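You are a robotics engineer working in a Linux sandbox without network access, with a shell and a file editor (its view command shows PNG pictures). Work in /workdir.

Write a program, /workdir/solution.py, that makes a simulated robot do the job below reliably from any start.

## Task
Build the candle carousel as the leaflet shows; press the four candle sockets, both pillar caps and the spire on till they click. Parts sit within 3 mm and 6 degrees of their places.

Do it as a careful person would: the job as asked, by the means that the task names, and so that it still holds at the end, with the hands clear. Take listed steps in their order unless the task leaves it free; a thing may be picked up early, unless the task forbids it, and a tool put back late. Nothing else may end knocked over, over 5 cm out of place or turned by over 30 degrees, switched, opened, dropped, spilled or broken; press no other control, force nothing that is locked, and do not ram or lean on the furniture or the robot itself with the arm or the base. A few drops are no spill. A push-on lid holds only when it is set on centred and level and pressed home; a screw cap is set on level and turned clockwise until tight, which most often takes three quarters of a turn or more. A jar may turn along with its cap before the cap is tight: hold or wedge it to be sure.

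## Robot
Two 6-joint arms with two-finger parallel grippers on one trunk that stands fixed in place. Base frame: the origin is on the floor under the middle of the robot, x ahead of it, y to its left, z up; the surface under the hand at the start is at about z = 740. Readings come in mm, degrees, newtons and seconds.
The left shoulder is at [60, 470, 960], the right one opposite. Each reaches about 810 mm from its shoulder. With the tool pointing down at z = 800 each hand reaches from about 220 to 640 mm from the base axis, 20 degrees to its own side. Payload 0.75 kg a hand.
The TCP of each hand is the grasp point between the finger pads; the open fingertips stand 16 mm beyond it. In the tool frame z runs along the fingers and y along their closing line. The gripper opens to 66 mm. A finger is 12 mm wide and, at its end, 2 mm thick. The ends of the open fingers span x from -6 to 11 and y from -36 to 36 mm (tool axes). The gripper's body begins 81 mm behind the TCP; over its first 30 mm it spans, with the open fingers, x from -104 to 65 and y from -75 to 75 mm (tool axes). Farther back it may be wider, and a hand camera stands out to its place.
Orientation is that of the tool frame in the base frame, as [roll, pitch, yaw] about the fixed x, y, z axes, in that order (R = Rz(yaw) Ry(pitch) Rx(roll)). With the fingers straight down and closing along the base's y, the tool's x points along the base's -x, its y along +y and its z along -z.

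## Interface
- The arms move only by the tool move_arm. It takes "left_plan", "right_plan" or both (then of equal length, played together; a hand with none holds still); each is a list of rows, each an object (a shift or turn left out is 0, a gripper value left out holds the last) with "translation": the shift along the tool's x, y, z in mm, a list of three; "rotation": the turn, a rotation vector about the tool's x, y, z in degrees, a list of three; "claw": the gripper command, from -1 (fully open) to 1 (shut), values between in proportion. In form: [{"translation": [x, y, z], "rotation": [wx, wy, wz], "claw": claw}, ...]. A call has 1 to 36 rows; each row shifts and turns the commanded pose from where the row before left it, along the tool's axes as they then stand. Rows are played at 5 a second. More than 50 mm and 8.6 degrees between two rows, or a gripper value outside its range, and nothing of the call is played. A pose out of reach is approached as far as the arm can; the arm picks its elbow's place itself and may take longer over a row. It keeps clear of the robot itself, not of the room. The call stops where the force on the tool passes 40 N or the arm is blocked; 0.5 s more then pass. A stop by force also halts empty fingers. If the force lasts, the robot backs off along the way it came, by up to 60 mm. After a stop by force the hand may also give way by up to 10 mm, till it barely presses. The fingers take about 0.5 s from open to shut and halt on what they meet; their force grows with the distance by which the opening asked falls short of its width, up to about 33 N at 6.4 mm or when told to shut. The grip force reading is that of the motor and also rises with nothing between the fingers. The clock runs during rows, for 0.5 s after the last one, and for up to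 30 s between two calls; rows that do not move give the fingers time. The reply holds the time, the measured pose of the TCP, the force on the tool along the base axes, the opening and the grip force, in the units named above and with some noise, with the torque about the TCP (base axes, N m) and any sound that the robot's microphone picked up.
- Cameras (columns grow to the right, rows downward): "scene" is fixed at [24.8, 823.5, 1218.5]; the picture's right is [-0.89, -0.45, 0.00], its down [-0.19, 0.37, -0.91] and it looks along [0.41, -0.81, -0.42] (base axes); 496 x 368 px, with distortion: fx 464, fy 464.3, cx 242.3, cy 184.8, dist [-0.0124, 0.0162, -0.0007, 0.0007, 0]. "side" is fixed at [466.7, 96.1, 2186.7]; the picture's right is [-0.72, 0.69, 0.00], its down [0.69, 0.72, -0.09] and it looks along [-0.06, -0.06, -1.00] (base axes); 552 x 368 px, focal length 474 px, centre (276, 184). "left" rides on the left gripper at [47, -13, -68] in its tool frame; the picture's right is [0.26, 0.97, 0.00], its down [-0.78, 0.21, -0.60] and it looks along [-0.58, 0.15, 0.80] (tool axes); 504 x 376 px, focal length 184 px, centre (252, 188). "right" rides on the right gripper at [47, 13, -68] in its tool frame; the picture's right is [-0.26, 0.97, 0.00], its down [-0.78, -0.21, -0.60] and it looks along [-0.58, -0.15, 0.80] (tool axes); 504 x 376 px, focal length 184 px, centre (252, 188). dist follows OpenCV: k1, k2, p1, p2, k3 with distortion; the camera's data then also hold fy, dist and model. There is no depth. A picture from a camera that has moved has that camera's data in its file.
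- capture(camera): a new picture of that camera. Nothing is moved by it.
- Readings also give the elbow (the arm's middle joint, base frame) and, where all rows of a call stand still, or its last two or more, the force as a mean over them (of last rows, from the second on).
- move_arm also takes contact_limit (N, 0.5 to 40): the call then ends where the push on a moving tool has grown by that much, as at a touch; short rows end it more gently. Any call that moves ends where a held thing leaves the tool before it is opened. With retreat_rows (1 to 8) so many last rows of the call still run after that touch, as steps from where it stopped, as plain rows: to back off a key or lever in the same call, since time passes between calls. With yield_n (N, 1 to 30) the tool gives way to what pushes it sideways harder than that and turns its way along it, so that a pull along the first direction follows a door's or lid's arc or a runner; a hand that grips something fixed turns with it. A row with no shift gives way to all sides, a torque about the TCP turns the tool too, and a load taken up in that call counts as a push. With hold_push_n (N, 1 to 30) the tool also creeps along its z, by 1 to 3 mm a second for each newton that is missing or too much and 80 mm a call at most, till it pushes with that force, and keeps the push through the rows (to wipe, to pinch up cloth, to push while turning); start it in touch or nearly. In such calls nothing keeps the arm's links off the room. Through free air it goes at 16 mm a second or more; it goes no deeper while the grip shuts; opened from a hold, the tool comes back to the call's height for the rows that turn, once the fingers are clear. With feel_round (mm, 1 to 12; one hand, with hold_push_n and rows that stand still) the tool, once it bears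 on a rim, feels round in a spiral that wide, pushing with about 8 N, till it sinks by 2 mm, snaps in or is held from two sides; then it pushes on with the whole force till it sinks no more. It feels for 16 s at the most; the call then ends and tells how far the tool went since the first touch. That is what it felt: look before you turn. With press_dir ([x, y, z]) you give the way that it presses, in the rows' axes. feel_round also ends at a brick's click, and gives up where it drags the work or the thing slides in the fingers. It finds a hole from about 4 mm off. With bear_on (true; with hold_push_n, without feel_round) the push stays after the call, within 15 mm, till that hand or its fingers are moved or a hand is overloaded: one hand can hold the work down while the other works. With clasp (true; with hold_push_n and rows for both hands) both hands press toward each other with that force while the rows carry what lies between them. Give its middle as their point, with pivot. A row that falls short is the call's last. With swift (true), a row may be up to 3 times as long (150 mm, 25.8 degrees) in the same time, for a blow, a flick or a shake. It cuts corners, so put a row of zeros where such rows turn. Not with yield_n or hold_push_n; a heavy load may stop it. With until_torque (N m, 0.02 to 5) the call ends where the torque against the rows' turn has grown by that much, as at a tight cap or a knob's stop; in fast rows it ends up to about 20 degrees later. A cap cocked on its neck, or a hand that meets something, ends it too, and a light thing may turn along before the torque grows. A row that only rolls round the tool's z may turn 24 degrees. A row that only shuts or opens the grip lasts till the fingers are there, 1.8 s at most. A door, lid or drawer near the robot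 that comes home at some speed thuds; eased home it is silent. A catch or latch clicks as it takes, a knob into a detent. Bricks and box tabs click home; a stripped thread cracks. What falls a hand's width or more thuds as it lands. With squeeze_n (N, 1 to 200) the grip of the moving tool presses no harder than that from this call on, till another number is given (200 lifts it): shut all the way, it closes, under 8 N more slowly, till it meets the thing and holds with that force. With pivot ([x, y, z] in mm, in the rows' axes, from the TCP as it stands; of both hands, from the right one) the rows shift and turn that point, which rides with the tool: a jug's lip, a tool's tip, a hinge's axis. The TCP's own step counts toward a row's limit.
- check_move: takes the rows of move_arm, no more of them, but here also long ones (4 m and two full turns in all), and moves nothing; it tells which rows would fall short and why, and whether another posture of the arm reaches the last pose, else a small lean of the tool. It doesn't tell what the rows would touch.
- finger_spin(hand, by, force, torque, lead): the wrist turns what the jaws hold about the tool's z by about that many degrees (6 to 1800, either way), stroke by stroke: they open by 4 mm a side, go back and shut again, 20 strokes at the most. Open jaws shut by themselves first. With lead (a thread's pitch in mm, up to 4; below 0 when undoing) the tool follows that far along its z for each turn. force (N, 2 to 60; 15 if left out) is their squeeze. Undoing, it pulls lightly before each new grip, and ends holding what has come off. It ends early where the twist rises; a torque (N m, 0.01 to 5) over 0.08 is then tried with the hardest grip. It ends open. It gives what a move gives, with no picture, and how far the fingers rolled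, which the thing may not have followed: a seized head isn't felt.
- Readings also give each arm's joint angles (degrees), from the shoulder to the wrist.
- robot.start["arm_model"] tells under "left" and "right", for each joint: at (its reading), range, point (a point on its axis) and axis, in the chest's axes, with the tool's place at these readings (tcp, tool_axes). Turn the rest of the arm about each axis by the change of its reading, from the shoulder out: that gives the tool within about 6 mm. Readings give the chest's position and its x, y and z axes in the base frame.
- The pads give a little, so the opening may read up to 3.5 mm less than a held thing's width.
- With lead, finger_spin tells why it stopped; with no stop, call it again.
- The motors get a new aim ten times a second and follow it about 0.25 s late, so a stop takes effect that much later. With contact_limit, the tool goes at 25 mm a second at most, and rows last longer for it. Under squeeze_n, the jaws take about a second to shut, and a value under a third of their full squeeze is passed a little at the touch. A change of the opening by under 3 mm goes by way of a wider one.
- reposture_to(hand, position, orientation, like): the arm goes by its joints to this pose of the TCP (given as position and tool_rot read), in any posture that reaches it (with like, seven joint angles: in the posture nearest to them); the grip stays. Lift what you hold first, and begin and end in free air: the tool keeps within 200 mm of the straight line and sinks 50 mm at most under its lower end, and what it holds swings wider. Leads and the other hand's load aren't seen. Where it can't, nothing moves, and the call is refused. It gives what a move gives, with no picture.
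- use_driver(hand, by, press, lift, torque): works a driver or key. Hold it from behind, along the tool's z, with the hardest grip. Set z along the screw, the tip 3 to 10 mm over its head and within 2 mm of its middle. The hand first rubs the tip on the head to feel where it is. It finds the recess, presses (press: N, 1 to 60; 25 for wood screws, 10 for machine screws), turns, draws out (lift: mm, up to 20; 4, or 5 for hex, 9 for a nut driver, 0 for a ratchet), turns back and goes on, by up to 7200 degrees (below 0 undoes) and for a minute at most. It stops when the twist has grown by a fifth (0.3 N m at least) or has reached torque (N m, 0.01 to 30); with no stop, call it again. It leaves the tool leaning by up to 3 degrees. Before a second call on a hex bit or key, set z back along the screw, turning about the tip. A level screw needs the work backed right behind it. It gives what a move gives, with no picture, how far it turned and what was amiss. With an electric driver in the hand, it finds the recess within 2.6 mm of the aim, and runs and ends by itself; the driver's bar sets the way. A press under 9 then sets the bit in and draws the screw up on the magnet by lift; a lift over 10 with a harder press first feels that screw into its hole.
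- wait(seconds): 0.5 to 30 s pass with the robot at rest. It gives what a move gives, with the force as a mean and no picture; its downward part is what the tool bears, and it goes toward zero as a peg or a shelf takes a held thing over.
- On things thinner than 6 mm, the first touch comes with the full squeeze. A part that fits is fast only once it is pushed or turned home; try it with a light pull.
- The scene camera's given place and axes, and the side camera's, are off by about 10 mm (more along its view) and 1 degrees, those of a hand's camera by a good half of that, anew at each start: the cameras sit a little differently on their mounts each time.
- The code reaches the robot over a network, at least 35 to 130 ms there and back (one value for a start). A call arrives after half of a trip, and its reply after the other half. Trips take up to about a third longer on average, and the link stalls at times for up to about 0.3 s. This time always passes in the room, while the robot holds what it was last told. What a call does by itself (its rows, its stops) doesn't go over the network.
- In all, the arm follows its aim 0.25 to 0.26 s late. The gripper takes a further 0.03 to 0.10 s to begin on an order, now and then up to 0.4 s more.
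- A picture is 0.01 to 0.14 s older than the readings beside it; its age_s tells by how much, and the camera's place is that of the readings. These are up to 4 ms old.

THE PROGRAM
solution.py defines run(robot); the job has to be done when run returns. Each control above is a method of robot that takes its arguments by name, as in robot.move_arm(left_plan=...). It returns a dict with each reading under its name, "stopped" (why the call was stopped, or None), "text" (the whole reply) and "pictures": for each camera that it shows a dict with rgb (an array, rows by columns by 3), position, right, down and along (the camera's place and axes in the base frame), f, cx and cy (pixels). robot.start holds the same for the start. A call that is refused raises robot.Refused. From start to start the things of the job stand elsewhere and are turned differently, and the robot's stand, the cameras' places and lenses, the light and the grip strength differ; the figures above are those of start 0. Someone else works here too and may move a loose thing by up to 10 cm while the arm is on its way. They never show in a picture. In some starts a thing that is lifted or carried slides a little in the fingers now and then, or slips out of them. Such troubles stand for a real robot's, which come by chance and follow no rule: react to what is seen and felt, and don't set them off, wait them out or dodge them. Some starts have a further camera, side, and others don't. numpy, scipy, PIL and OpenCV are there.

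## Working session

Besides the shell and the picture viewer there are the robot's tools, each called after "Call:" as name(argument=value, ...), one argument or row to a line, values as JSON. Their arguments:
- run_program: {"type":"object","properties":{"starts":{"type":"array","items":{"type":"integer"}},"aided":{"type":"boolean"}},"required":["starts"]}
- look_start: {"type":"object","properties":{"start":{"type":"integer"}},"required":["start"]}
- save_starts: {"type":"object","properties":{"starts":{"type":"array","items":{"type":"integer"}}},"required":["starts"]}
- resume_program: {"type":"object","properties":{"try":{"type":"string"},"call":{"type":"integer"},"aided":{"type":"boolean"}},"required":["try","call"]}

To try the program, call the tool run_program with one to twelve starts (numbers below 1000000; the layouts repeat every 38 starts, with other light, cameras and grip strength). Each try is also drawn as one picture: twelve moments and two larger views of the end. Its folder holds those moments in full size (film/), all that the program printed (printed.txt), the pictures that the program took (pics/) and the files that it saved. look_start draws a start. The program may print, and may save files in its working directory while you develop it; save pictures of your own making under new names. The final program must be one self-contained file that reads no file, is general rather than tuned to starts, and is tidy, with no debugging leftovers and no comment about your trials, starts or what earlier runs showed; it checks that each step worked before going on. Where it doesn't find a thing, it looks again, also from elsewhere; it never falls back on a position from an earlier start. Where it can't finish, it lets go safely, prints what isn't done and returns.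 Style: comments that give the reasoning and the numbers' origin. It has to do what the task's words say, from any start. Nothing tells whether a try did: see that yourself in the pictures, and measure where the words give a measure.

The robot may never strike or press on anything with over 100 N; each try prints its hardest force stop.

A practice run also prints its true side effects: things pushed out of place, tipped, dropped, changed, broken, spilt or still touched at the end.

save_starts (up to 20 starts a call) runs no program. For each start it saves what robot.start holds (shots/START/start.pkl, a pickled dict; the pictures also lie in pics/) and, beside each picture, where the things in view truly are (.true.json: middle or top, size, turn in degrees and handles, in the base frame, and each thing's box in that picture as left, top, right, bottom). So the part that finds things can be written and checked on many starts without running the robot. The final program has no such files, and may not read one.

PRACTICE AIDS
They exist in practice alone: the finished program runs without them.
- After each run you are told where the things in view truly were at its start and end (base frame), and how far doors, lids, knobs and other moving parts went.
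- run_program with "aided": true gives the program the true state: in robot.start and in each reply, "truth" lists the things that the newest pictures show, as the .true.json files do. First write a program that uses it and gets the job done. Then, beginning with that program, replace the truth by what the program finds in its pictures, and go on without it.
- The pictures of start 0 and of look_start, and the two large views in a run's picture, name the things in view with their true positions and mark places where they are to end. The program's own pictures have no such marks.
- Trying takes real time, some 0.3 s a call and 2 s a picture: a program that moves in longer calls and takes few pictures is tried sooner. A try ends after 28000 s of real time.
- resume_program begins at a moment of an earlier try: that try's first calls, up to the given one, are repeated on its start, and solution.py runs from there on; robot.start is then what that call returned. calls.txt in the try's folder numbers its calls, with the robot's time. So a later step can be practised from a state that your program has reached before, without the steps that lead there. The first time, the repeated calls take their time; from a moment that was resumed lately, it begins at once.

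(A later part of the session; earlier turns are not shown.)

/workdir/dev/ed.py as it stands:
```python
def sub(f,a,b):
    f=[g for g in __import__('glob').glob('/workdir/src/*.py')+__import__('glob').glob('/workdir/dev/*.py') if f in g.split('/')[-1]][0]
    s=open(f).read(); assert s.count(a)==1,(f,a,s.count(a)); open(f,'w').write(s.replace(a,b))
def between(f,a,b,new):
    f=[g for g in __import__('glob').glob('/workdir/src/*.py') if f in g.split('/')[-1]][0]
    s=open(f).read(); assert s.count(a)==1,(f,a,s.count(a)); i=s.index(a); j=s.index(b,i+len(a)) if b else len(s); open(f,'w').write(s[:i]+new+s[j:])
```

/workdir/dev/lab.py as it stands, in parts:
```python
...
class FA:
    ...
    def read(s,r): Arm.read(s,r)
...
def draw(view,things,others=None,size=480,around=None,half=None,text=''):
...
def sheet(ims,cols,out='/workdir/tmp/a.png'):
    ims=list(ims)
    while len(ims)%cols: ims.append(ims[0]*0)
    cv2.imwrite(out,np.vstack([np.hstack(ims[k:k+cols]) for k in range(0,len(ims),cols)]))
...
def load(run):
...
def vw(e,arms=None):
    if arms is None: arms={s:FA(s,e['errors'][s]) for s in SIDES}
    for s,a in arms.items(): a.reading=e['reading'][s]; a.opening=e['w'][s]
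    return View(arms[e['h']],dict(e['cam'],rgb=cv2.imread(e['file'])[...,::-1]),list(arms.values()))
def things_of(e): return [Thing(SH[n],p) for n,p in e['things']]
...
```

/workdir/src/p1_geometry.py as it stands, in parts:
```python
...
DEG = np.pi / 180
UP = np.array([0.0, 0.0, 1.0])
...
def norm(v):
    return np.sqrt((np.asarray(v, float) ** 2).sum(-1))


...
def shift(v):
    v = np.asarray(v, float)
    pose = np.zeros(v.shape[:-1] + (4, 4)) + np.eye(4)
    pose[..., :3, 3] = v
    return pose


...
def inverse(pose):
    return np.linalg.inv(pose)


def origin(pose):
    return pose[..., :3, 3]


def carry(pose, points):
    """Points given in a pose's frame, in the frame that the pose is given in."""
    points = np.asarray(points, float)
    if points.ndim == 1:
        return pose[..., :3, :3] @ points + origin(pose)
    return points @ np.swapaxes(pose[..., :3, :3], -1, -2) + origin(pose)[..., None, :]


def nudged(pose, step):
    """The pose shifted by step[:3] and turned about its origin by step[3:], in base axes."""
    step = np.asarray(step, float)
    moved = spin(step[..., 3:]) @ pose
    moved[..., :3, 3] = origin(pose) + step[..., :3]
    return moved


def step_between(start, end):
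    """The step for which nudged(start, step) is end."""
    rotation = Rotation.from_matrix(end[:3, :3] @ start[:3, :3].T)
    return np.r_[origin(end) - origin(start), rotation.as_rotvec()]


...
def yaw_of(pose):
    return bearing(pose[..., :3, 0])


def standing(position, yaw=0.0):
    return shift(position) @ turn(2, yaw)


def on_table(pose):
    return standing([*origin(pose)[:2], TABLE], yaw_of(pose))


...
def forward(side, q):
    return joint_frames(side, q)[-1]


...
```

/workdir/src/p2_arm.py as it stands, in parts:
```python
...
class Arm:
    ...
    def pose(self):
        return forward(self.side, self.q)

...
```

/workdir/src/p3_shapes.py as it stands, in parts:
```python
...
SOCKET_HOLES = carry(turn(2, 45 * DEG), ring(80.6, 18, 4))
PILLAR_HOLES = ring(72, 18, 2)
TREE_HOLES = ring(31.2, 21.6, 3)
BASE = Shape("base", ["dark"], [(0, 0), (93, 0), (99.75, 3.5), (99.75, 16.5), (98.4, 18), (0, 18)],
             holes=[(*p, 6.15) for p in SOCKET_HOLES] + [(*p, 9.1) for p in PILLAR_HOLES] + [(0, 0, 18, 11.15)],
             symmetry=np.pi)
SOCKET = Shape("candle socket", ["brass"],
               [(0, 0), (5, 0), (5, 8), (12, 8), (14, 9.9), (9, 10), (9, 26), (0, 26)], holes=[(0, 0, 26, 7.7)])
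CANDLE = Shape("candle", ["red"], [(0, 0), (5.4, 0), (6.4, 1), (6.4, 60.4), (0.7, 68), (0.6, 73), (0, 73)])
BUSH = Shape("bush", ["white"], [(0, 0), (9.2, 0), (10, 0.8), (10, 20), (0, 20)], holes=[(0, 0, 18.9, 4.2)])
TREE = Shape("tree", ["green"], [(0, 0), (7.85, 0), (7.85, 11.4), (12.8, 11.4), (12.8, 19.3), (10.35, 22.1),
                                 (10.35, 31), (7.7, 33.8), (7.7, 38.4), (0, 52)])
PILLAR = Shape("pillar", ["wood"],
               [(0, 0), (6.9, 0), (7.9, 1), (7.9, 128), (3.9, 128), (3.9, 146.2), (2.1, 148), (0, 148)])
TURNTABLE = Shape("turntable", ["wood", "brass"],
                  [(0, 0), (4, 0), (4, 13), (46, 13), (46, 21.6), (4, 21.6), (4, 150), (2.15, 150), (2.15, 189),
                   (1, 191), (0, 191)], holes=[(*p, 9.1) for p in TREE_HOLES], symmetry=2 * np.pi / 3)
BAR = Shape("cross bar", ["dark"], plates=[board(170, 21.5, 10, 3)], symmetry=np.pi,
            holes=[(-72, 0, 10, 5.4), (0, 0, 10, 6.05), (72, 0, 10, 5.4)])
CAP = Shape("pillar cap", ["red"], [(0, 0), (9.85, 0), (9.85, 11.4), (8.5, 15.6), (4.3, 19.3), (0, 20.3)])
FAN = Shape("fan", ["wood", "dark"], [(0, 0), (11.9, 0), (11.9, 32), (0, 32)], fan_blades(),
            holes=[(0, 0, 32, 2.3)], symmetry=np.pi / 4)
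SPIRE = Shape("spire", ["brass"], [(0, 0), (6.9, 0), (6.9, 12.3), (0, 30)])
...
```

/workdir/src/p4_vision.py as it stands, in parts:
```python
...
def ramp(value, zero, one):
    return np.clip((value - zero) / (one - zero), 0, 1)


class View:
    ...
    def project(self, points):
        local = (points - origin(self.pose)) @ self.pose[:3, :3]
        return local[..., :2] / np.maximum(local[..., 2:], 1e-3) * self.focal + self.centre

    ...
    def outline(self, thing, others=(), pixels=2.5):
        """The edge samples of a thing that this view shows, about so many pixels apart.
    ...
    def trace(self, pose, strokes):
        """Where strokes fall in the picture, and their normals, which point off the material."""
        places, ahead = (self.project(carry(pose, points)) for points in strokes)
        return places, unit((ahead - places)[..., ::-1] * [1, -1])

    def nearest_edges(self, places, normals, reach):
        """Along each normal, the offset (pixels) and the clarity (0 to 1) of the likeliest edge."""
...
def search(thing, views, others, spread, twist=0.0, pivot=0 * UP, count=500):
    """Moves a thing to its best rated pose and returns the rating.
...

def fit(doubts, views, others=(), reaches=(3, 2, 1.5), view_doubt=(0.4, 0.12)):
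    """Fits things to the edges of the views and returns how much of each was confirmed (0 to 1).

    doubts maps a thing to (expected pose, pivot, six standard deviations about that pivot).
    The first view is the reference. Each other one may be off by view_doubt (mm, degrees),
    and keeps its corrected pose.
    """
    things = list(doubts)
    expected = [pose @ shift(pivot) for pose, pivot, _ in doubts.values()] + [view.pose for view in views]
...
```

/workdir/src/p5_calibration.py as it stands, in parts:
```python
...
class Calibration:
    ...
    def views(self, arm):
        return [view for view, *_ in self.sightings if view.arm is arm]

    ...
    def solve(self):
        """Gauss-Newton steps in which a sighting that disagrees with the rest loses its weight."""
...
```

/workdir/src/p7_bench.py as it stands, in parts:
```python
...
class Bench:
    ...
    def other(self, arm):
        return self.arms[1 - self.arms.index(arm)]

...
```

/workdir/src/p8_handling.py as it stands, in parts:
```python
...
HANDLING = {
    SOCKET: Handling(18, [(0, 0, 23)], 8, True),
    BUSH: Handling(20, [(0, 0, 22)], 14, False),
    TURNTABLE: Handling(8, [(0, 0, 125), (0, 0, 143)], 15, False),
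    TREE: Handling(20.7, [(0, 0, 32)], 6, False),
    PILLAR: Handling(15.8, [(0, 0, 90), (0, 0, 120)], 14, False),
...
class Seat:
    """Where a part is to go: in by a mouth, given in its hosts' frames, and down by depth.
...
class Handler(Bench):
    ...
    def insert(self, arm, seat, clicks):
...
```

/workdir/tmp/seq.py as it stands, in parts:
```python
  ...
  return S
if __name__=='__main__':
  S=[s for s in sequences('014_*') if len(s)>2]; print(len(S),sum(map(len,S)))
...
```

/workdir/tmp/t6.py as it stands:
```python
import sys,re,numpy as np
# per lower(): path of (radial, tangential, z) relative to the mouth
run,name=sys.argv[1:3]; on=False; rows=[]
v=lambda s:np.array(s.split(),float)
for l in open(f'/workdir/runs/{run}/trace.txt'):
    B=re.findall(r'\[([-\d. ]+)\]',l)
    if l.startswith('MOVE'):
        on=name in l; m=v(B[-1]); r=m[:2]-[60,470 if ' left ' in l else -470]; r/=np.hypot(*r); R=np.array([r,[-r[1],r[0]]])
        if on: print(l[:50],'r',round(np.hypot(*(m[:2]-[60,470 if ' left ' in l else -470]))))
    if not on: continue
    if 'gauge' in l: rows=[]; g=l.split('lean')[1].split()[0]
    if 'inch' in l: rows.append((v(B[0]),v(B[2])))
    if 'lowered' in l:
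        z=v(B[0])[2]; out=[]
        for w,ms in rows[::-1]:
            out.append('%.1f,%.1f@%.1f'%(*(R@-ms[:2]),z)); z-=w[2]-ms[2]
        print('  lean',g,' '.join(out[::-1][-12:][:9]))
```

View /workdir/tmp/a.png

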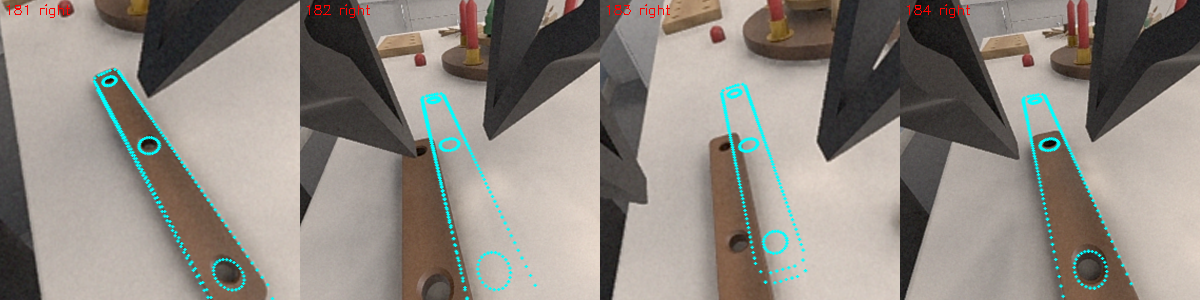

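```bash
cd /workdir; cp -r src tmp/src_ctx4
python - <<'E'
import sys; sys.path.insert(0,'dev')
from ed import *
between('p4_','def fit(doubts','',"""def fit(doubts, views, others=(), reaches=(3, 2, 1.5), view_doubt=(0.4, 0.12), whole=False):
    \"\"\"Fits things to the edges of the views.

    doubts maps a thing to (expected pose, pivot, six standard deviations about that pivot).
    What stands in a thing goes along with it; with whole, its edges count as the thing's own.
    The first view is the reference. Each other one may be off by view_doubt (mm, degrees),
    and keeps its corrected pose.
    Returns how much of each thing was confirmed (0 to 1), and the fit's information matrix.
    \"\"\"
    things = list(doubts)
    groups = [[thing] + riders(thing, [other for other in others if other not in doubts]) for thing in things]
    counted = [(i, member) for i, group in enumerate(groups) for member in (group if whole else group[:1])]
    expected = [pose @ shift(pivot) for pose, pivot, _ in doubts.values()] + [view.pose for view in views]
    deviations = np.concatenate([np.maximum(d, 1e-5) for _, _, d in doubts.values()]
                                + [np.full(6, 1e-5)]
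                                + [np.repeat([view_doubt[0], view_doubt[1] * DEG], 3)] * (len(views) - 1))
    for reach in reaches:
        matches = []
        for (i, thing), (k, view) in itertools.product(counted, enumerate(views, len(things))):
            strokes, weights, _ = view.outline(thing, others, 4 if whole else 2.5)
            if len(weights):
                places, normals = view.trace(thing.pose, strokes)
                offsets, clarity = view.nearest_edges(places, normals, reach)
                edges = places + offsets[:, None] * normals
                matches.append((i, k, thing, view, strokes[0], normals, edges, weights, clarity))
        for _ in range(4):
            frames = [thing.pose @ shift(doubts[thing][1]) for thing in things] + [view.pose for view in views]
            matrix = np.diag(deviations ** -2.0)
            pull = matrix @ np.concatenate([step_between(a, b) for a, b in zip(frames, expected)])
            confirmed, shown = np.zeros(len(things)), np.full(len(things), 4.0)
            for i, k, thing, view, local, normals, edges, weights, clarity in matches:
                points = carry(thing.pose, local)
                places = view.project(points)
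                misses = ((edges - places) * normals).sum(1)
                slopes = ((view.project(points + 0.01 * np.eye(3)[:, None]) - places) * normals).sum(2).T / 0.01
                rows = np.zeros((len(points), len(frames), 6))
                for index, sign in ((i, 1), (k, -1)):
                    rows[:, index] = sign * np.c_[slopes, np.cross(points - origin(frames[index]), slopes)]
                rows = rows.reshape(len(points), -1)
                trust = weights * clarity / (1 + (misses / (0.45 * reach)) ** 2) ** 2 / 0.6 ** 2
                matrix += rows.T @ (rows * trust[:, None])
                pull += rows.T @ (trust * misses)
                confirmed[i] += weights @ ((abs(misses) < 0.9) * ramp(clarity, 0.1, 0.4))
                shown[i] += weights.sum()
            steps = np.linalg.solve(matrix, pull).reshape(-1, 6)
            for group, frame, step in zip(groups, frames, steps):
                change = nudged(frame, step) @ inverse(frame)
                for member in group:
                    member.pose = change @ member.pose
            for view, step in zip(views, steps[len(things):]):
                view.pose = nudged(view.pose, step)
    return confirmed / shown, matrix

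""")
s=open('src/p3_shapes.py').read().rstrip('\n')+'''


def riders(thing, things):
    """Those of the things that stand in a thing, or in what stands in it."""
    direct = [other for other in things if other.support is thing]
    return direct + [rider for other in direct for rider in riders(other, things)]

'''
open('src/p3_shapes.py','w').write(s)
E
cat > tmp/g1.py <<'E'
import sys,re; sys.path.insert(0,'/workdir/dev')
from lab import *
DEPTH={SOCKET:8,BUSH:10,TURNTABLE:11,TREE:4.6,PILLAR:13,CANDLE:15,BAR:18,CAP:8,FAN:40,SPIRE:8}
def pairs(run):
    """(pic index of first view, part name, seat mouth, what followed)"""
    out=[]; n=None
    for l in open(f'/workdir/runs/{run}/trace.txt'):
        B=re.findall(r'\[([-\d. ]+)\]',l)
        if l.startswith('MOVE'): name=re.match(r'MOVE (.*) (left|right)',l).group(1); mouth=np.array(B[-1].split(),float); mv=len(out)
        if l.startswith('  #'): n=int(l.split()[0][1:])
        if l.startswith('   gauge'): out.append([n-1,name,mouth,None,mv])
        if l.startswith('  lowered') and out: out[-1][3]=float(l.split()[1])
    return out
def scene(e):
    T=things_of(e); base=T[0]; base.pose=on_table(base.pose)
    held=[T[g[0]] for g in e['grip'].values() if g]
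    def put(shape,hosts,local):
        s=Seat(hosts,local,DEPTH[shape]); c=[t for t in T if t.shape is shape and t not in held and norm(origin(t.pose)-s.home)<16]
        if c: t=c[0]; t.pose=standing(s.home,yaw_of(t.pose) if s.yaw is None else s.yaw); t.seat=s; t.support=hosts[0] if len(hosts)==1 else base
        return c[:1]
    so=sum((put(SOCKET,[base],h) for h in SOCKET_HOLES),[]); bu=put(BUSH,[base],18*UP); tt=bu and put(TURNTABLE,bu,20*UP)
    pi=sum((put(PILLAR,[base],h) for h in PILLAR_HOLES),[])
    for s in so: put(CANDLE,[s],26*UP)
    for p in pi: put(CAP,[p],148*UP)
    if len(pi)==2: put(BAR,pi,148*UP)
    if tt:
        for h in TREE_HOLES: put(TREE,tt,h)
        put(FAN,tt,191*UP)
    return T,held
def seat_for(T,shape,mouth):
    B=lambda s:[t for t in T if t.shape is s and t.seat]
    o={SOCKET:[(T[:1],h) for h in SOCKET_HOLES],BUSH:[(T[:1],18*UP)],TURNTABLE:[(B(BUSH),20*UP)],TREE:[(B(TURNTABLE),h) for h in TREE_HOLES],PILLAR:[(T[:1],h) for h in PILLAR_HOLES],
       CANDLE:[([s],26*UP) for s in B(SOCKET)],BAR:[(B(PILLAR),148*UP)],CAP:[([s],148*UP) for s in B(PILLAR)],FAN:[(B(TURNTABLE),191*UP)],SPIRE:[(B(FAN),40*UP)]}[shape]
    return min((Seat(h,l,DEPTH[shape]) for h,l in o),key=lambda s:norm(s.mouth-mouth))
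def gauge(T,part,seat,V):
    base=T[0]
    c0=fit({base:(base.pose,18*UP,[4,4,2,.3*DEG,.3*DEG,2*DEG])},V,T,(6,4,2),(1.5,.25),whole=True)[0]
    m0=seat.mouth
    pinched=np.array(HANDLING[part.shape].pinches[0]); expected=part.pose
    sc=search(part,V,T,np.r_[[3]*3,[4*DEG]*3],pivot=pinched)
    d={part:(expected,pinched,[3,3,3,5*DEG,5*DEG,5*DEG*bool(part.shape.symmetry)])}
    for h in seat.hosts:
        d[h]=(h.pose,0*UP,[.7,.7,.5,.5*DEG,.5*DEG,20*DEG*bool(h.shape.symmetry)])
    c=fit(d,V,T,(3,2,1.5))[0]
    return np.r_[c0,c],m0
if __name__=='__main__':
    run=sys.argv[1]; L=load(run); ims=[]; np.set_printoptions(precision=1)
    for n,name,mouth,low,mv in pairs(run):
        if not any(k in name for k in sys.argv[2].split(',')): continue
        T,held=scene(L[n])
        if not held: continue
        part=held[0]; V=[vw(L[n]),vw(L[n+1])]; seat=seat_for(T,part.shape,mouth)
        if part.shape is BAR and origin(part.pose)[2]>935: seat=seat_for(T,FAN,mouth)
        p1=V[1].pose.copy(); t=time.time(); c,m0=gauge(T,part,seat,V)
        old=things_of(L[n+2]); om=np.mean([carry(old[T.index(h)].pose,seat.local) for h in seat.hosts],0)
        s=L[n]['h']; g=L[n+2]['grip'][s]; of=origin(forward(s,L[n]['reading'][s]+L[n]['errors'][s][:6])@g[1])-origin(part.pose) if g else ''
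        print(n,name[-6:],low,(c*100).astype(int),'mouth',seat.mouth,'vs group',seat.mouth-m0,'old',om-seat.mouth,of,'v1',carry(V[1].pose@inverse(p1),seat.mouth)-seat.mouth,'%.1fs'%(time.time()-t))
        ims+=[draw(v,[part]+seat.hosts,T,size=240,around=seat.mouth+4*UP,half=26*v.focal/norm(seat.mouth-origin(v.pose)),text='%d %s'%(n,low)) for v in V]
    sheet(ims[:24],6)
E
python tmp/g1.py 014_start12 fan,spire,cap
```

```text
253 ar cap 11.77 [71 88 91] mouth [395.2 -68.5 894.2] vs group [-0.2 -0.2 -0.1] old [ 0.  -0.1  1.8]  v1 [-0.   1.2  0.9] 0.3s
260 ar cap 10.41 [73 92 89] mouth [423.   71.8 894.7] vs group [-0.5  0.2  0. ] old [-0.9 -0.7 -0.4]  v1 [ 1.3 -1.2  1.5] 0.3s
267 fan None [81 77 88] mouth [408.7   1.8 950.2] vs group [-0.4  0.9  0.5] old [-3.3 -3.3  3.6] [ 0.1 -0.1 -0.2] v1 [-1.4 -1.1  3.2] 0.4s
269 fan None [84 79 88] mouth [408.7   2.2 947.5] vs group [-0.8  0.5  1.1] old [-3.9 -3.1  4. ] [-0.1  0.2  0.2] v1 [-0.7  0.2  1.1] 0.4s
271 fan 3.12 [82 78 89] mouth [408.7   2.4 948.1] vs group [-0.7  0.5  1. ] old [-3.9 -3.3  2.9] [-0.  0.  0.] v1 [-0.2  1.2  2. ] 0.4s
273 fan None [85 80 89] mouth [408.6   2.3 947.9] vs group [-0.7  0.5  1. ] old [-3.  -2.2  2.3] [-0.   0.1  0. ] v1 [-0.2  1.5  2. ] 0.4s
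275 fan 2.55 [84 79 88] mouth [408.6   2.4 947.9] vs group [-0.8  0.4  0.6] old [-3.1 -2.6  2.4] [ 0.  0. -0.] v1 [-0.1  1.6  2.4] 0.4s
277 fan None [84 80 89] mouth [408.6   2.6 948. ] vs group [-0.7  0.5  0.9] old [-3.  -2.   2.1] [-0.1  0.2  0.2] v1 [0.3 2.1 1.5] 0.4s
279 fan None [83 79 88] mouth [408.3   2.2 948.1] vs group [-0.9  0.6  0.7] old [-0.   0.   2.2] [ 0.  -0.1 -0.1] v1 [-0.1  1.6  1.8] 0.4s
281 fan 2.14 [85 80 90] mouth [409.2   3.2 947.7] vs group [0.1 1.3 0.3] old [-2.8 -2.4  2. ] [0. 0. 0.] v1 [0.  1.9 1.5] 0.4s
283 fan None [84 80 90] mouth [408.3   2.4 947.8] vs group [-0.6  0.7  0.4] old [-2.5 -2.1  2.1] [-0.  0.  0.] v1 [0.1 1.7 1.1] 0.4s
285 fan 2.02 [84 78 88] mouth [408.4   2.2 948.1] vs group [-0.8  0.5  0.7] old [-3.1 -2.4  1.8] [-0.   0.1  0.1] v1 [0.2 1.5 1.3] 0.4s
288 fan 2.24 [80 80 72] mouth [409.1   1.7 947.7] vs group [-0.4  0.2  0.5] old [-2.6 -6.4  2.5] [-0.   0.1  0.1] v1 [0.5 1.2 0.2] 0.4s
290 fan None [80 79 76] mouth [408.9   2.2 947.9] vs group [-0.5  0.2  0.7] old [-0.5 -3.7  2.5] [-0.1  0.1  0.1] v1 [1.  2.  0.6] 0.3s
292 fan None [84 79 72] mouth [408.8   2.2 947.7] vs group [-0.4  0.2  0.2] old [-0.4 -1.7  3. ] [-0.1  0.1  0.1] v1 [0.8 2.1 0.8] 0.3s
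294 fan 41.68 [83 78 81] mouth [408.8   2.4 948. ] vs group [-0.5  0.5  0.5] old [-0.  -0.3  1.6]  v1 [0.9 2.  0.4] 0.4s
301 spire None [77 91 83] mouth [408.7   2.  950.1] vs group [-0.4 -0.3  0.8] old [ 0.3 -0.2 -1. ] [ 0.9  0.6 -1.2] v1 [-0.2 -0.3  2.4] 0.4s
303 spire 9.92 [43 87 29] mouth [411.3   3.6 948.6] vs group [ 0.8 -0.7  0.2] old [-1.5 -2.4 -0.5]  v1 [ 1.9  1.  -0.4] 0.4s
```

View /workdir/tmp/a.png

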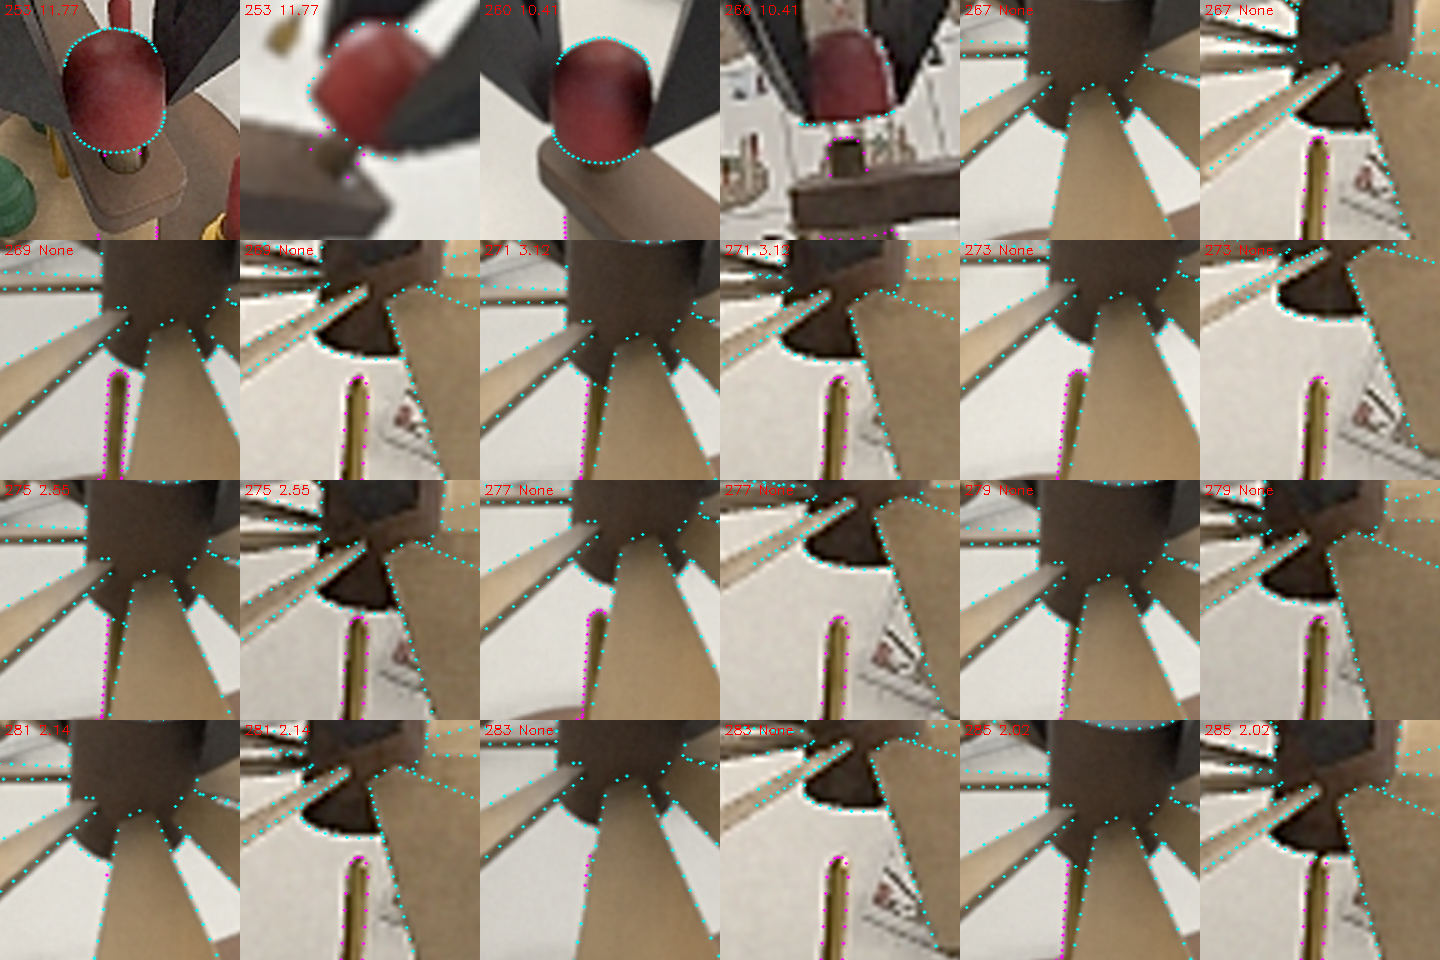

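```bash
cd /workdir; (for r in 12 7 3; do python tmp/g1.py 014_start$r socket,bush,turn,tree,pillar,candle,bar,fan,spire > tmp/g_$r.txt; done) & (for r in 0 5 20; do python tmp/g1.py 014_start$r socket,bush,turn,tree,pillar,candle,bar,fan,spire > tmp/g_$r.txt 2>&1; done); wait; for r in 12 7; do echo $r; grep -v None tmp/g_$r.txt | sed 's/mouth \[[^]]*\] vs group//; s/  */ /g; s/ 0.[0-9]s//' | cut -c1-100; done
```

```text
12
39 socket 4.9 [93 74 95] [-0. 0. 0.] old [0. 0. 0.] v1 [0.3 0.1 0.1]
48 socket 3.85 [81 74 94] [ 0. -0.1 -0.1] old [-0. 0. -0.1] v1 [ 0.5 -0.5 0.3]
55 socket 0.54 [91 78 93] [-0.3 0.4 -0. ] old [-0.1 0.1 -0.1] [-0.9 0.5 0.9] v1 [ 2.7 -0.7 0. ]
59 socket -0.91 [92 87 89] [-0.5 0.1 0.3] old [ 0.5 -0. -0.2] [-0.3 0.2 0.3] v1 [-0.6 -1.2 -3.1]
63 socket -1.32 [91 82 90] [-0.6 0.3 0.3] old [ 0.4 -0. -0.3] [-0.3 0.2 0.3] v1 [-0.9 -1.2 -4.2]
69 socket 2.09 [91 88 90] [-0.8 0.1 0.4] old [ 0.9 0. -0.7] v1 [-2.1 -1.3 -4.3]
80 socket 4.74 [87 89 97] [-0.4 -0.3 0. ] old [ 0.2 0.1 -0.2] v1 [-0.2 0.2 0.4]
89 bush 10.17 [73 94 93] [-0.4 0.2 -0.5] old [-0. -0.1 0. ] v1 [-0.6 0.1 0. ]
98 ntable -0.77 [85 93 0] [ 0. -0. 0.] old [-0.1 0.7 -0.6] [ 0. 0. -0.] v1 [0.9 0.8 0.2]
100 ntable 9.67 [85 93 0] [-0. -0. 0.] old [-0.1 1. -0.7] v1 [ 1. 0.2 -0.1]
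111 tree 1.15 [71 87 90] [0.2 0.7 1.7] old [0.1 0.1 0.1] [-0. 0.1 0.1] v1 [ 0.2 -0.6 -0.1]
117 tree 2.45 [71 88 89] [0. 0.2 1.6] old [0.1 0.1 0. ] [-0. 0.1 0.2] v1 [ 0.3 -0.9 0.2]
123 tree 8.64 [73 88 90] [-0.1 0.9 1.5] old [0. 0.1 0.1] v1 [ 0.5 -0.7 0.1]
132 tree 9.28 [75 93 92] [ 0.3 -0. 1.7] old [-0.2 -0. 0.4] v1 [0.5 0.4 0.3]
143 tree 7.22 [74 91 89] [ 0.1 -0.2 1.6] old [-0.1 -0.3 0.3] v1 [-0.1 -0.4 -0.2]
152 pillar 13.88 [75 90 95] [ 0.1 0. -0.4] old [-0.5 -0.1 0.4] v1 [ 1.2 -0.8 1.6]
163 pillar -1.88 [82 85 94] [-0.2 0. -0.5] old [ 0.2 0.1 -0.4] [-0.1 -0.1 0. ] v1 [ 0.1 -0.4 0.9]
167 pillar 12.73 [82 90 94] [ 0.1 0. -0.9] old [ 0. 0. -0.2] v1 [ 0.5 -1. -0.1]
174 candle 17.37 [80 80 87] [ 0. -0.6 0.2] old [-0.1 -0.1 0.4] v1 [ 1. -0.4 0.6]
183 candle 16.28 [76 91 84] [ 0.7 -0.4 -0.1] old [ 0.2 -0.2 0.2] v1 [-0. 0.8 -1.1]
190 candle 2.02 [72 90 87] [-0. -0.2 -0.1] old [ 0.4 0.1 -0.9] [ 0.4 0.1 -0.6] v1 [0.6 0.3 1.2]
194 candle 15.26 [75 88 89] [-0. -0.1 -0.3] old [ 0.2 0. -0.4] v1 [-0.1 1.8 -2. ]
205 candle 0.6 [77 80 87] [-0. -0.2 -0.1] old [ 0.2 -0.1 -0.5] [-0.5 -0.1 -0.2] v1 [-1.7 -0.6 -1.2]
209 candle 15.66 [79 76 87] [-0. -0.3 -0.1] old [ 0.2 -0.1 -0.5] v1 [-2.5 -0.9 -2.4]
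218 candle 16.5 [81 79 91] [ 0.2 -0.8 0.3] old [-0.2 -0.2 0.5] v1 [1.1 1.3 2.8]
231 ss bar 1.79 [75 85 81] [-0.6 0.4 -0.1] old [0.1 0.3 0.2] [ 0. 0. -0.1] v1 [-0.8 -1. 1.5]
235 ss bar 1.7 [77 85 82] [-0.3 0.1 -0. ] old [ 3.9 -2.8 0.4] [ 0.1 0. -0.1] v1 [-0.7 -1.7 1.3]
239 ss bar 35.52 [77 84 82] [-0. -0.2 0.4] old [ 2.3 -1.6 1.4] [-0. -0. 0.1] v1 [-0.8 -1.9 0.8]
246 ss bar 11.51 [75 78 89 91] [-0.2 0. 0.4] old [ 0.8 -0.4 0.6] v1 [-1. 1.7 -2.2]
253 ar cap 11.77 [71 88 91] [-0.2 -0.2 -0.1] old [ 0. -0.1 1.8] v1 [-0. 1.2 0.9]
260 ar cap 10.41 [73 92 89] [-0.5 0.2 0. ] old [-0.9 -0.7 -0.4] v1 [ 1.3 -1.2 1.5]
271 fan 3.12 [82 78 89] [-0.7 0.5 1. ] old [-3.9 -3.3 2.9] [-0. 0. 0.] v1 [-0.2 1.2 2. ]
275 fan 2.55 [84 79 88] [-0.8 0.4 0.6] old [-3.1 -2.6 2.4] [ 0. 0. -0.] v1 [-0.1 1.6 2.4]
281 fan 2.14 [85 80 90] [0.1 1.3 0.3] old [-2.8 -2.4 2. ] [0. 0. 0.] v1 [0. 1.9 1.5]
285 fan 2.02 [84 78 88] [-0.8 0.5 0.7] old [-3.1 -2.4 1.8] [-0. 0.1 0.1] v1 [0.2 1.5 1.3]
288 fan 2.24 [80 80 72] [-0.4 0.2 0.5] old [-2.6 -6.4 2.5] [-0. 0.1 0.1] v1 [0.5 1.2 0.2]
294 fan 41.68 [83 78 81] [-0.5 0.5 0.5] old [-0. -0.3 1.6] v1 [0.9 2. 0.4]
303 spire 9.92 [43 87 29] [ 0.8 -0.7 0.2] old [-1.5 -2.4 -0.5] v1 [ 1.9 1. -0.4]
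7
50 socket 3.82 [91 73 92] [ 0.1 -0.1 -0.1] old [-0. 0.1 0. ] v1 [ 1.2 1.8 -0.3]
59 socket -0.06 [86 66 91] [-0.4 0.4 0.1] old [ 0.2 -0.2 -0.1] [ 0.2 -0.2 -0.2] v1 [-0.8 1.4 -1.2]
63 socket 7.71 [86 67 92] [-0.2 0.2 0.1] old [ 0.2 -0.1 -0.1] v1 [-1.3 1.2 -2.5]
72 socket 1.55 [84 88 94] [-0. 0. 0.] old [ 0. 0. -0.] v1 [0.6 1.4 0. ]
81 socket 4.46 [88 92 97] [0.1 0. 0.1] old [-0.1 -0.1 0. ] v1 [ 0.9 2.4 -0.4]
90 bush 10.28 [71 92 89] [-0.2 -0.4 -0.1] old [-0.1 -0.1 0.1] v1 [-0.5 0.3 -0.6]
99 ntable 10.55 [65 83 83] [-0.3 -0.1 -0.1] old [-0.2 -0.5 0.6] v1 [ 0.4 -0.5 -0.2]
108 tree 1.29 [67 84 90] [0.2 0.5 1.3] old [0. 0.3 0.3] [-0. 0.2 0.2] v1 [-0.5 0.2 -0.8]
110 tree 9.14 [67 86 91] [ 2.6 -0.1 1.4] old [0. 0.2 0.3] v1 [-0.3 -1.2 -0.6]
117 tree 7.81 [72 85 83] [0.3 0. 1.7] old [-0.1 0. 0.4] v1 [ 0.4 -0.3 0.8]
124 tree 10.53 [66 85 69] [-0.6 -0.8 0.7] old [0.4 0.7 1.5] v1 [-0.1 -1.1 3.2]
133 pillar 12.96 [59 77 95] [ 0. 0.2 -0. ] old [ 0.5 0.1 -0.2] v1 [0.2 0.2 1.7]
140 pillar 1.82 [65 87 92] [ 0.2 -0.2 -0.5] old [ 0.1 0. -0.4] [ 0.1 0.1 -0. ] v1 [ 0.9 -0.5 1.5]
144 pillar 1.27 [66 83 91] [-0.7 -0.7 -0.8] old [ 0.2 0.1 -0.9] [ 0.1 0.1 -0.1] v1 [ 1.7 -2.7 1.5]
148 pillar 12.16 [68 83 91] [-0.7 -0.7 -0.6] old [ 0.3 0.1 -1.2] v1 [ 1.2 -3.6 0.8]
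155 candle 2.66 [71 69 78] [ 0.6 -0.5 0.2] old [ 0.1 -0.2 0.7] [-0.3 0. 0.5] v1 [0.6 0. 0.5]
159 candle 15.11 [69 71 74] [ 0.3 -0.7 0.3] old [-0.1 -0.4 0.8] v1 [ 0. 1.9 -2. ]
168 candle -4.93 [67 87 86] [-0. 0.3 -0. ] old [-0. 0.2 -0.1] [-0. -0.1 0.1] v1 [-0.6 -1.3 0.6]
170 candle 15.27 [68 84 88] [-0.8 0.3 0.3] old [-0.1 -0.1 0.2] v1 [-0.6 -0.9 0.6]
177 candle 16.29 [63 81 86] [-0.2 -0.2 -0.2] old [ 0. -0.1 -0.1] v1 [-0.9 0.6 -0.5]
186 candle 15.39 [66 87 82] [0. 0.1 0. ] old [ 0. -0.2 -0.3] v1 [-0. 1.4 -0.2]
197 candle 2.97 [71 69 80] [0. 0. 0.3] old [-0.1 0.1 0.6] [-0.3 -0.2 0.7] v1 [ 0.8 2.2 -0.1]
201 candle 15.88 [68 67 79] [ 0.1 -0.4 0.3] old [-0.1 -0.2 0.6] v1 [1.1 2.7 0.4]
212 ss bar 36.78 [75 79 77] [ 0.1 -0.7 0.2] old [-0.2 -0.7 2.3] [ 0.1 -0.6 0.1] v1 [0.1 0. 0.3]
217 ss bar 18.57 [68 75 84 86] [ 0.4 -0.7 0.2] old [ 0.3 -1.3 1.3] v1 [ 1.3 -1. 0.1]
226 ar cap 0.62 [72 92 90] [-0.4 -0. -0. ] old [ 8.5 2. -0.4] [ 0.1 0. -0.2] v1 [1.5 2.5 1.7]
228 ar cap -0.62 [72 86 92] [-0.3 0.3 0.1] old [ 8.9 2.7 -0.6] [-0. -0. -0.1] v1 [2.7 4.8 2.5]
232 ar cap -1.87 [70 69 84] [-1. -0.3 0.1] old [ 7.3 2.9 -0.7] [-0.2 -0.1 0.8] v1 [-0.2 4.3 0.4]
236 ar cap -3.79 [70 89 93] [-0.8 0. -0. ] old [ 5.3 4.1 -1. ] [0. 0. 0.3] v1 [3.1 6.5 2.8]
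241 ar cap 6.06 [71 94 88] [-1. 0.3 -0.4] old [-0.4 -0. -0.4] v1 [ 0.6 -0.3 0.9]
250 ar cap 10.61 [70 83 91] [-2.8 2.1 -0.2] old [-0.8 1. 1.2] v1 [ 0.7 -0.9 1.1]
259 fan 41.92 [81 77 85] [0.2 0.1 1. ] old [-0.3 0.2 1.7] v1 [-0.8 0.7 0.8]
272 spire 2.88 [69 70 74] [-0.2 -0.1 0.1] old [ 2.5 3.9 -1.5] v1 [-2. -1.8 2.6]
```

```bash
cd /workdir; for r in 0 5 20; do echo $r; cat tmp/g_$r.txt | sed 's/mouth \[[^]]*\] vs group//; s/  */ /g; s/ 0.[0-9]s//' | cut -c1-100 | head -9; done; grep spire tmp/g_3.txt | cut -c1-60 | head -12; python tmp/t6.py 014_start0 socket | cut -c1-170;  python tmp/t6.py 014_start5 socket | cut -c1-170; python tmp/g1.py 014_start12 socket >/dev/null; python -c "
import cv2; im=cv2.imread('tmp/a.png'); cv2.imwrite('tmp/a.png',im[:720])"
```

```text
0
30 socket None [97 82 98] [-0. -0.1 -0. ] old [ 0. 0. -0.] [ 0. -0. -0.2] v1 [0.6 0.2 2.1]
32 socket 5.92 [96 85 97] [-0. -0. -0.] old [-0. 0. -0.] v1 [0.9 1.2 0.4]
39 socket 2.24 [90 90 92] [-0.1 0. 0.1] old [-0. -0. 0.] [-0. 0. 0.1] v1 [1.5 0.8 1.6]
42 socket None [66 54 94] [-0.1 0.1 3. ] old [-0.2 -0.1 -3.7] [-2.2 0.8 3.6] v1 [0.1 0.6 0.2]
44 socket None [41 87 49] [ 0. -0.2 1. ] old [1.1 1.5 6.8] [ 0.7 -0.4 -3.5] v1 [-1.2 -0.4 -0.7]
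46 socket None [43 88 43] [-0. -0. 1.] old [0.2 3.5 8.8] [-0. -0. 0.2] v1 [-1.3 -1.2 -1.5]
5
32 socket None [94 77 96] [-0.2 0.1 0.1] old [ 0. 0. -0.] [ 0.1 0.1 -0. ] v1 [-0.3 1.5 -0.3]
34 socket None [93 80 94] [-0. 0. 0.] old [ 0. -0.1 -0. ] [ 0.3 -0.2 -0.1] v1 [ 0.5 2.2 -0.8]
36 socket -15.17 [93 72 94] [-0.1 0.2 0.1] old [ 0.1 -0.2 -0.1] [-0.2 0.2 0.1] v1 [ 0.9 2.1 -0.5]
38 socket None [92 72 93] [-0. 0. 0.] old [-0. 0.1 0. ] [ 0.2 -0.1 -0.1] v1 [ 1.1 2.6 -0.6]
40 socket 5.09 [93 73 94] [ 0. -0. -0.] old [ 0.1 -0.1 -0.1] v1 [ 0.9 2.8 -1.3]
47 socket 2.42 [89 83 92] [-0.6 -0. 0.1] old [ 0.6 0.2 -0.4] [ 0.2 -0.2 -0.3] v1 [0.6 0.7 0.3]
54 socket None [90 59 94] [ 0. 0.1 -0. ] old [ 0.3 -0. -0.3] [ 0.8 -0.6 0. ] v1 [ 1.6 1.5 -0.9]
Traceback (most recent call last):
 File "/workdir/tmp/g1.py", line 55, in <module>
20
33 socket None [94 68 96] [-0. -0. -0.] old [-0. 0. 0.] [-0.2 0.2 0.1] v1 [ 0.5 -0.9 0.8]
35 socket None [91 68 93] [ 0.1 -0. -0.1] old [-0.3 0.1 0.2] [-0.1 0. -0.1] v1 [ 0.1 -0.8 -0.2]
37 socket 3.67 [93 68 95] [ 0.2 -0.1 -0.1] old [-0.1 0. 0.1] v1 [ 0.5 -0.5 -0.6]
44 socket None [77 82 87] [ 0. 0.1 -0.4] old [ 0. -0.1 0. ] [-0.1 0. -0.4] v1 [ 0.7 -1.4 0.6]
46 socket 3.51 [75 82 89] [ 0. -0.1 -0.2] old [ 0. -0.2 -0.1] v1 [ 0.6 -0.2 -0.2]
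53 socket None [87 92 93] [0. 0. 0.1] old [ 0.1 -0. 0.1] [ 0.1 -0. -0.3] v1 [-0.3 0.5 0.4]
55 socket 3.64 [85 89 91] [ 0.1 -0.1 0.2] old [-0. 0. 0.1] v1 [ 0. -0.2 -0.7]
62 socket None [79 85 93] [-0. -0.1 0.1] old [-0. 0. 0.1] [ 0.1 -0.1 -0.2] v1 [-0.1 -2. 2.1]
64 socket 4.97 [79 87 92] [-0. -0.1 -0.1] old [-0. 0. 0.3] v1 [-0.3 -1. -0.6]
227 spire 9.71 [78 82 85] mouth [454.3   7.8 949.9] vs group
230 spire 9.73 [72 85 81] mouth [455.4   6.9 949.7] vs group
233 spire None [64 82 81] mouth [455.5   8.  948.7] vs group
235 spire None [72 87 79] mouth [453.6   7.3 947.7] vs group
237 spire None [51 75 53] mouth [453.5  14.9 946.5] vs group
239 spire None [26 59 23] mouth [455.2   9.1 946.7] vs group
241 spire 2.06 [36 70 31] mouth [453.1   7.2 949. ] vs group
243 spire None [65 47 80] mouth [456.3   7.2 947.4] vs group
245 spire None [36 55 32] mouth [454.8   6.4 948. ] vs group
247 spire 7.95 [31 53 29] mouth [453.9   6.5 948.5] vs group
249 spire None [29 45 24] mouth [453.3   8.2 949.2] vs group
251 spire 5.15 [32 61 29] mouth [456.2   6.9 947.5] vs group
MOVE candle socket left cost 2.82 grasp 2 [293.9 2 r 649
  lean 0.61 0.9,-0.0@7.7 1.6,0.1@5.7 1.6,0.0@5.3 0.8,0.1@3.8 1.3,0.2@5.5 0.3,0.3@2.3 -0.2,-0.1@-1.2 -0.1,-0.1@-1.3 0.5,-0.2@-4.5
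MOVE candle socket left cost 2.07 grasp 1 [303.8 2 r 581
  lean 0.41 -1.6,1.2@4.2 0.1,0.3@5.1 1.3,-0.1@2.0 1.3,-0.7@-1.7 2.6,-0.6@-2.0 2.8,-0.6@-2.0 3.7,-0.4@-2.2
MOVE candle socket left cost 3.91 grasp 4 [351.5 2 r 689
  lean 0.83 -4.0,-0.8@0.4 -3.9,-1.2@5.1 2.7,-1.2@18.0 -1.7,1.0@2.3 3.1,-0.6@15.8 -2.9,0.4@0.2 1.4,0.9@15.2
  lean 0.34 -1.2,0.9@4.3 -0.7,-1.4@5.2 0.0,-1.9@3.4 0.3,-0.3@3.5 1.1,-0.2@3.0 1.4,0.8@-0.3 1.5,0.7@-2.2 2.3,0.8@-4.7 1.0,0.5@-4.9
MOVE candle socket left cost 2.55 grasp 2 [342.4 2 r 630
  lean 0.43 -1.7,0.4@3.3 0.2,0.2@5.9 0.2,0.2@2.1 1.6,-1.1@-0.5 2.1,-1.0@-2.0 2.9,-0.9@-2.2 4.9,-0.5@-2.4Traceback (most recent call last):
  File "/workdir/tmp/t6.py", line 11, in <module>
    if 'gauge' in l: rows=[]; g=l.split('lean')[1].split()[0]
                                ~~~~~~~~~~~~~~~^^^
IndexError: list index out of range
```

View /workdir/tmp/a.png

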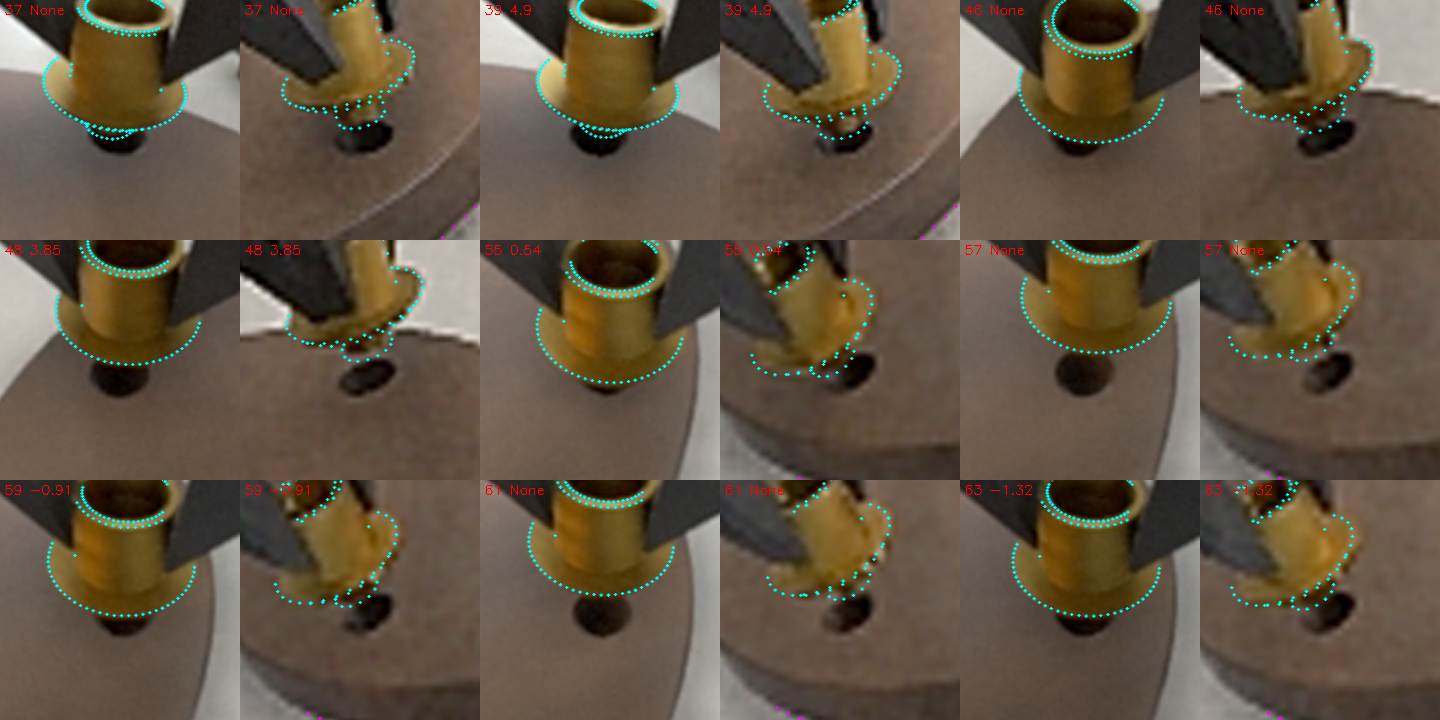

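```bash
cd /workdir; python - <<'E'
import sys; sys.path.insert(0,'tmp')
from g1 import *
L=load('014_start12'); T,held=scene(L[57]); v=vw(L[57]); b=T[0]
s,w,tw=v.outline(b,T); print(len(w),tw.sum()); s2,w2,tw2=v.outline(b,[]); print(len(w2),tw2.sum())
for h in BASE.holes: print(h,(norm(s[0]-h[:3])<12).sum(),(norm(s2[0]-h[:3])<12).sum(), v.project(carry(b.pose,h[:3])))
print([(t.shape.name,origin(t.pose)) for t in T if t.shape is SOCKET])
sheet([draw(v,[b],T,size=500,around=(252,188),half=200)],1)
E
```

```text
71 39
164 87
[56.99 56.99 18.    6.15] 0 0 [548.98   8.28]
[-56.99  56.99  18.     6.15] 0 24 [263.61 147.06]
[-56.99 -56.99  18.     6.15] 0 0 [321.85 230.35]
[ 56.99 -56.99  18.     6.15] 0 24 [482.19 194.96]
[72.   0.  18.   9.1] 0 0 [547.72 120.35]
[-72.    0.   18.    9.1] 0 0 [282.39 203.61]
[ 0.    0.   18.   11.15] 39 39 [380.77 172.74]
[('candle socket', array([329.37, 361.57, 748.53])), ('candle socket', array([342.86, -46.93, 767.87])), ('candle socket', array([477.94,  44.81, 750.  ])), ('candle socket', array([454.58, -66.75, 750.  ]))]
```

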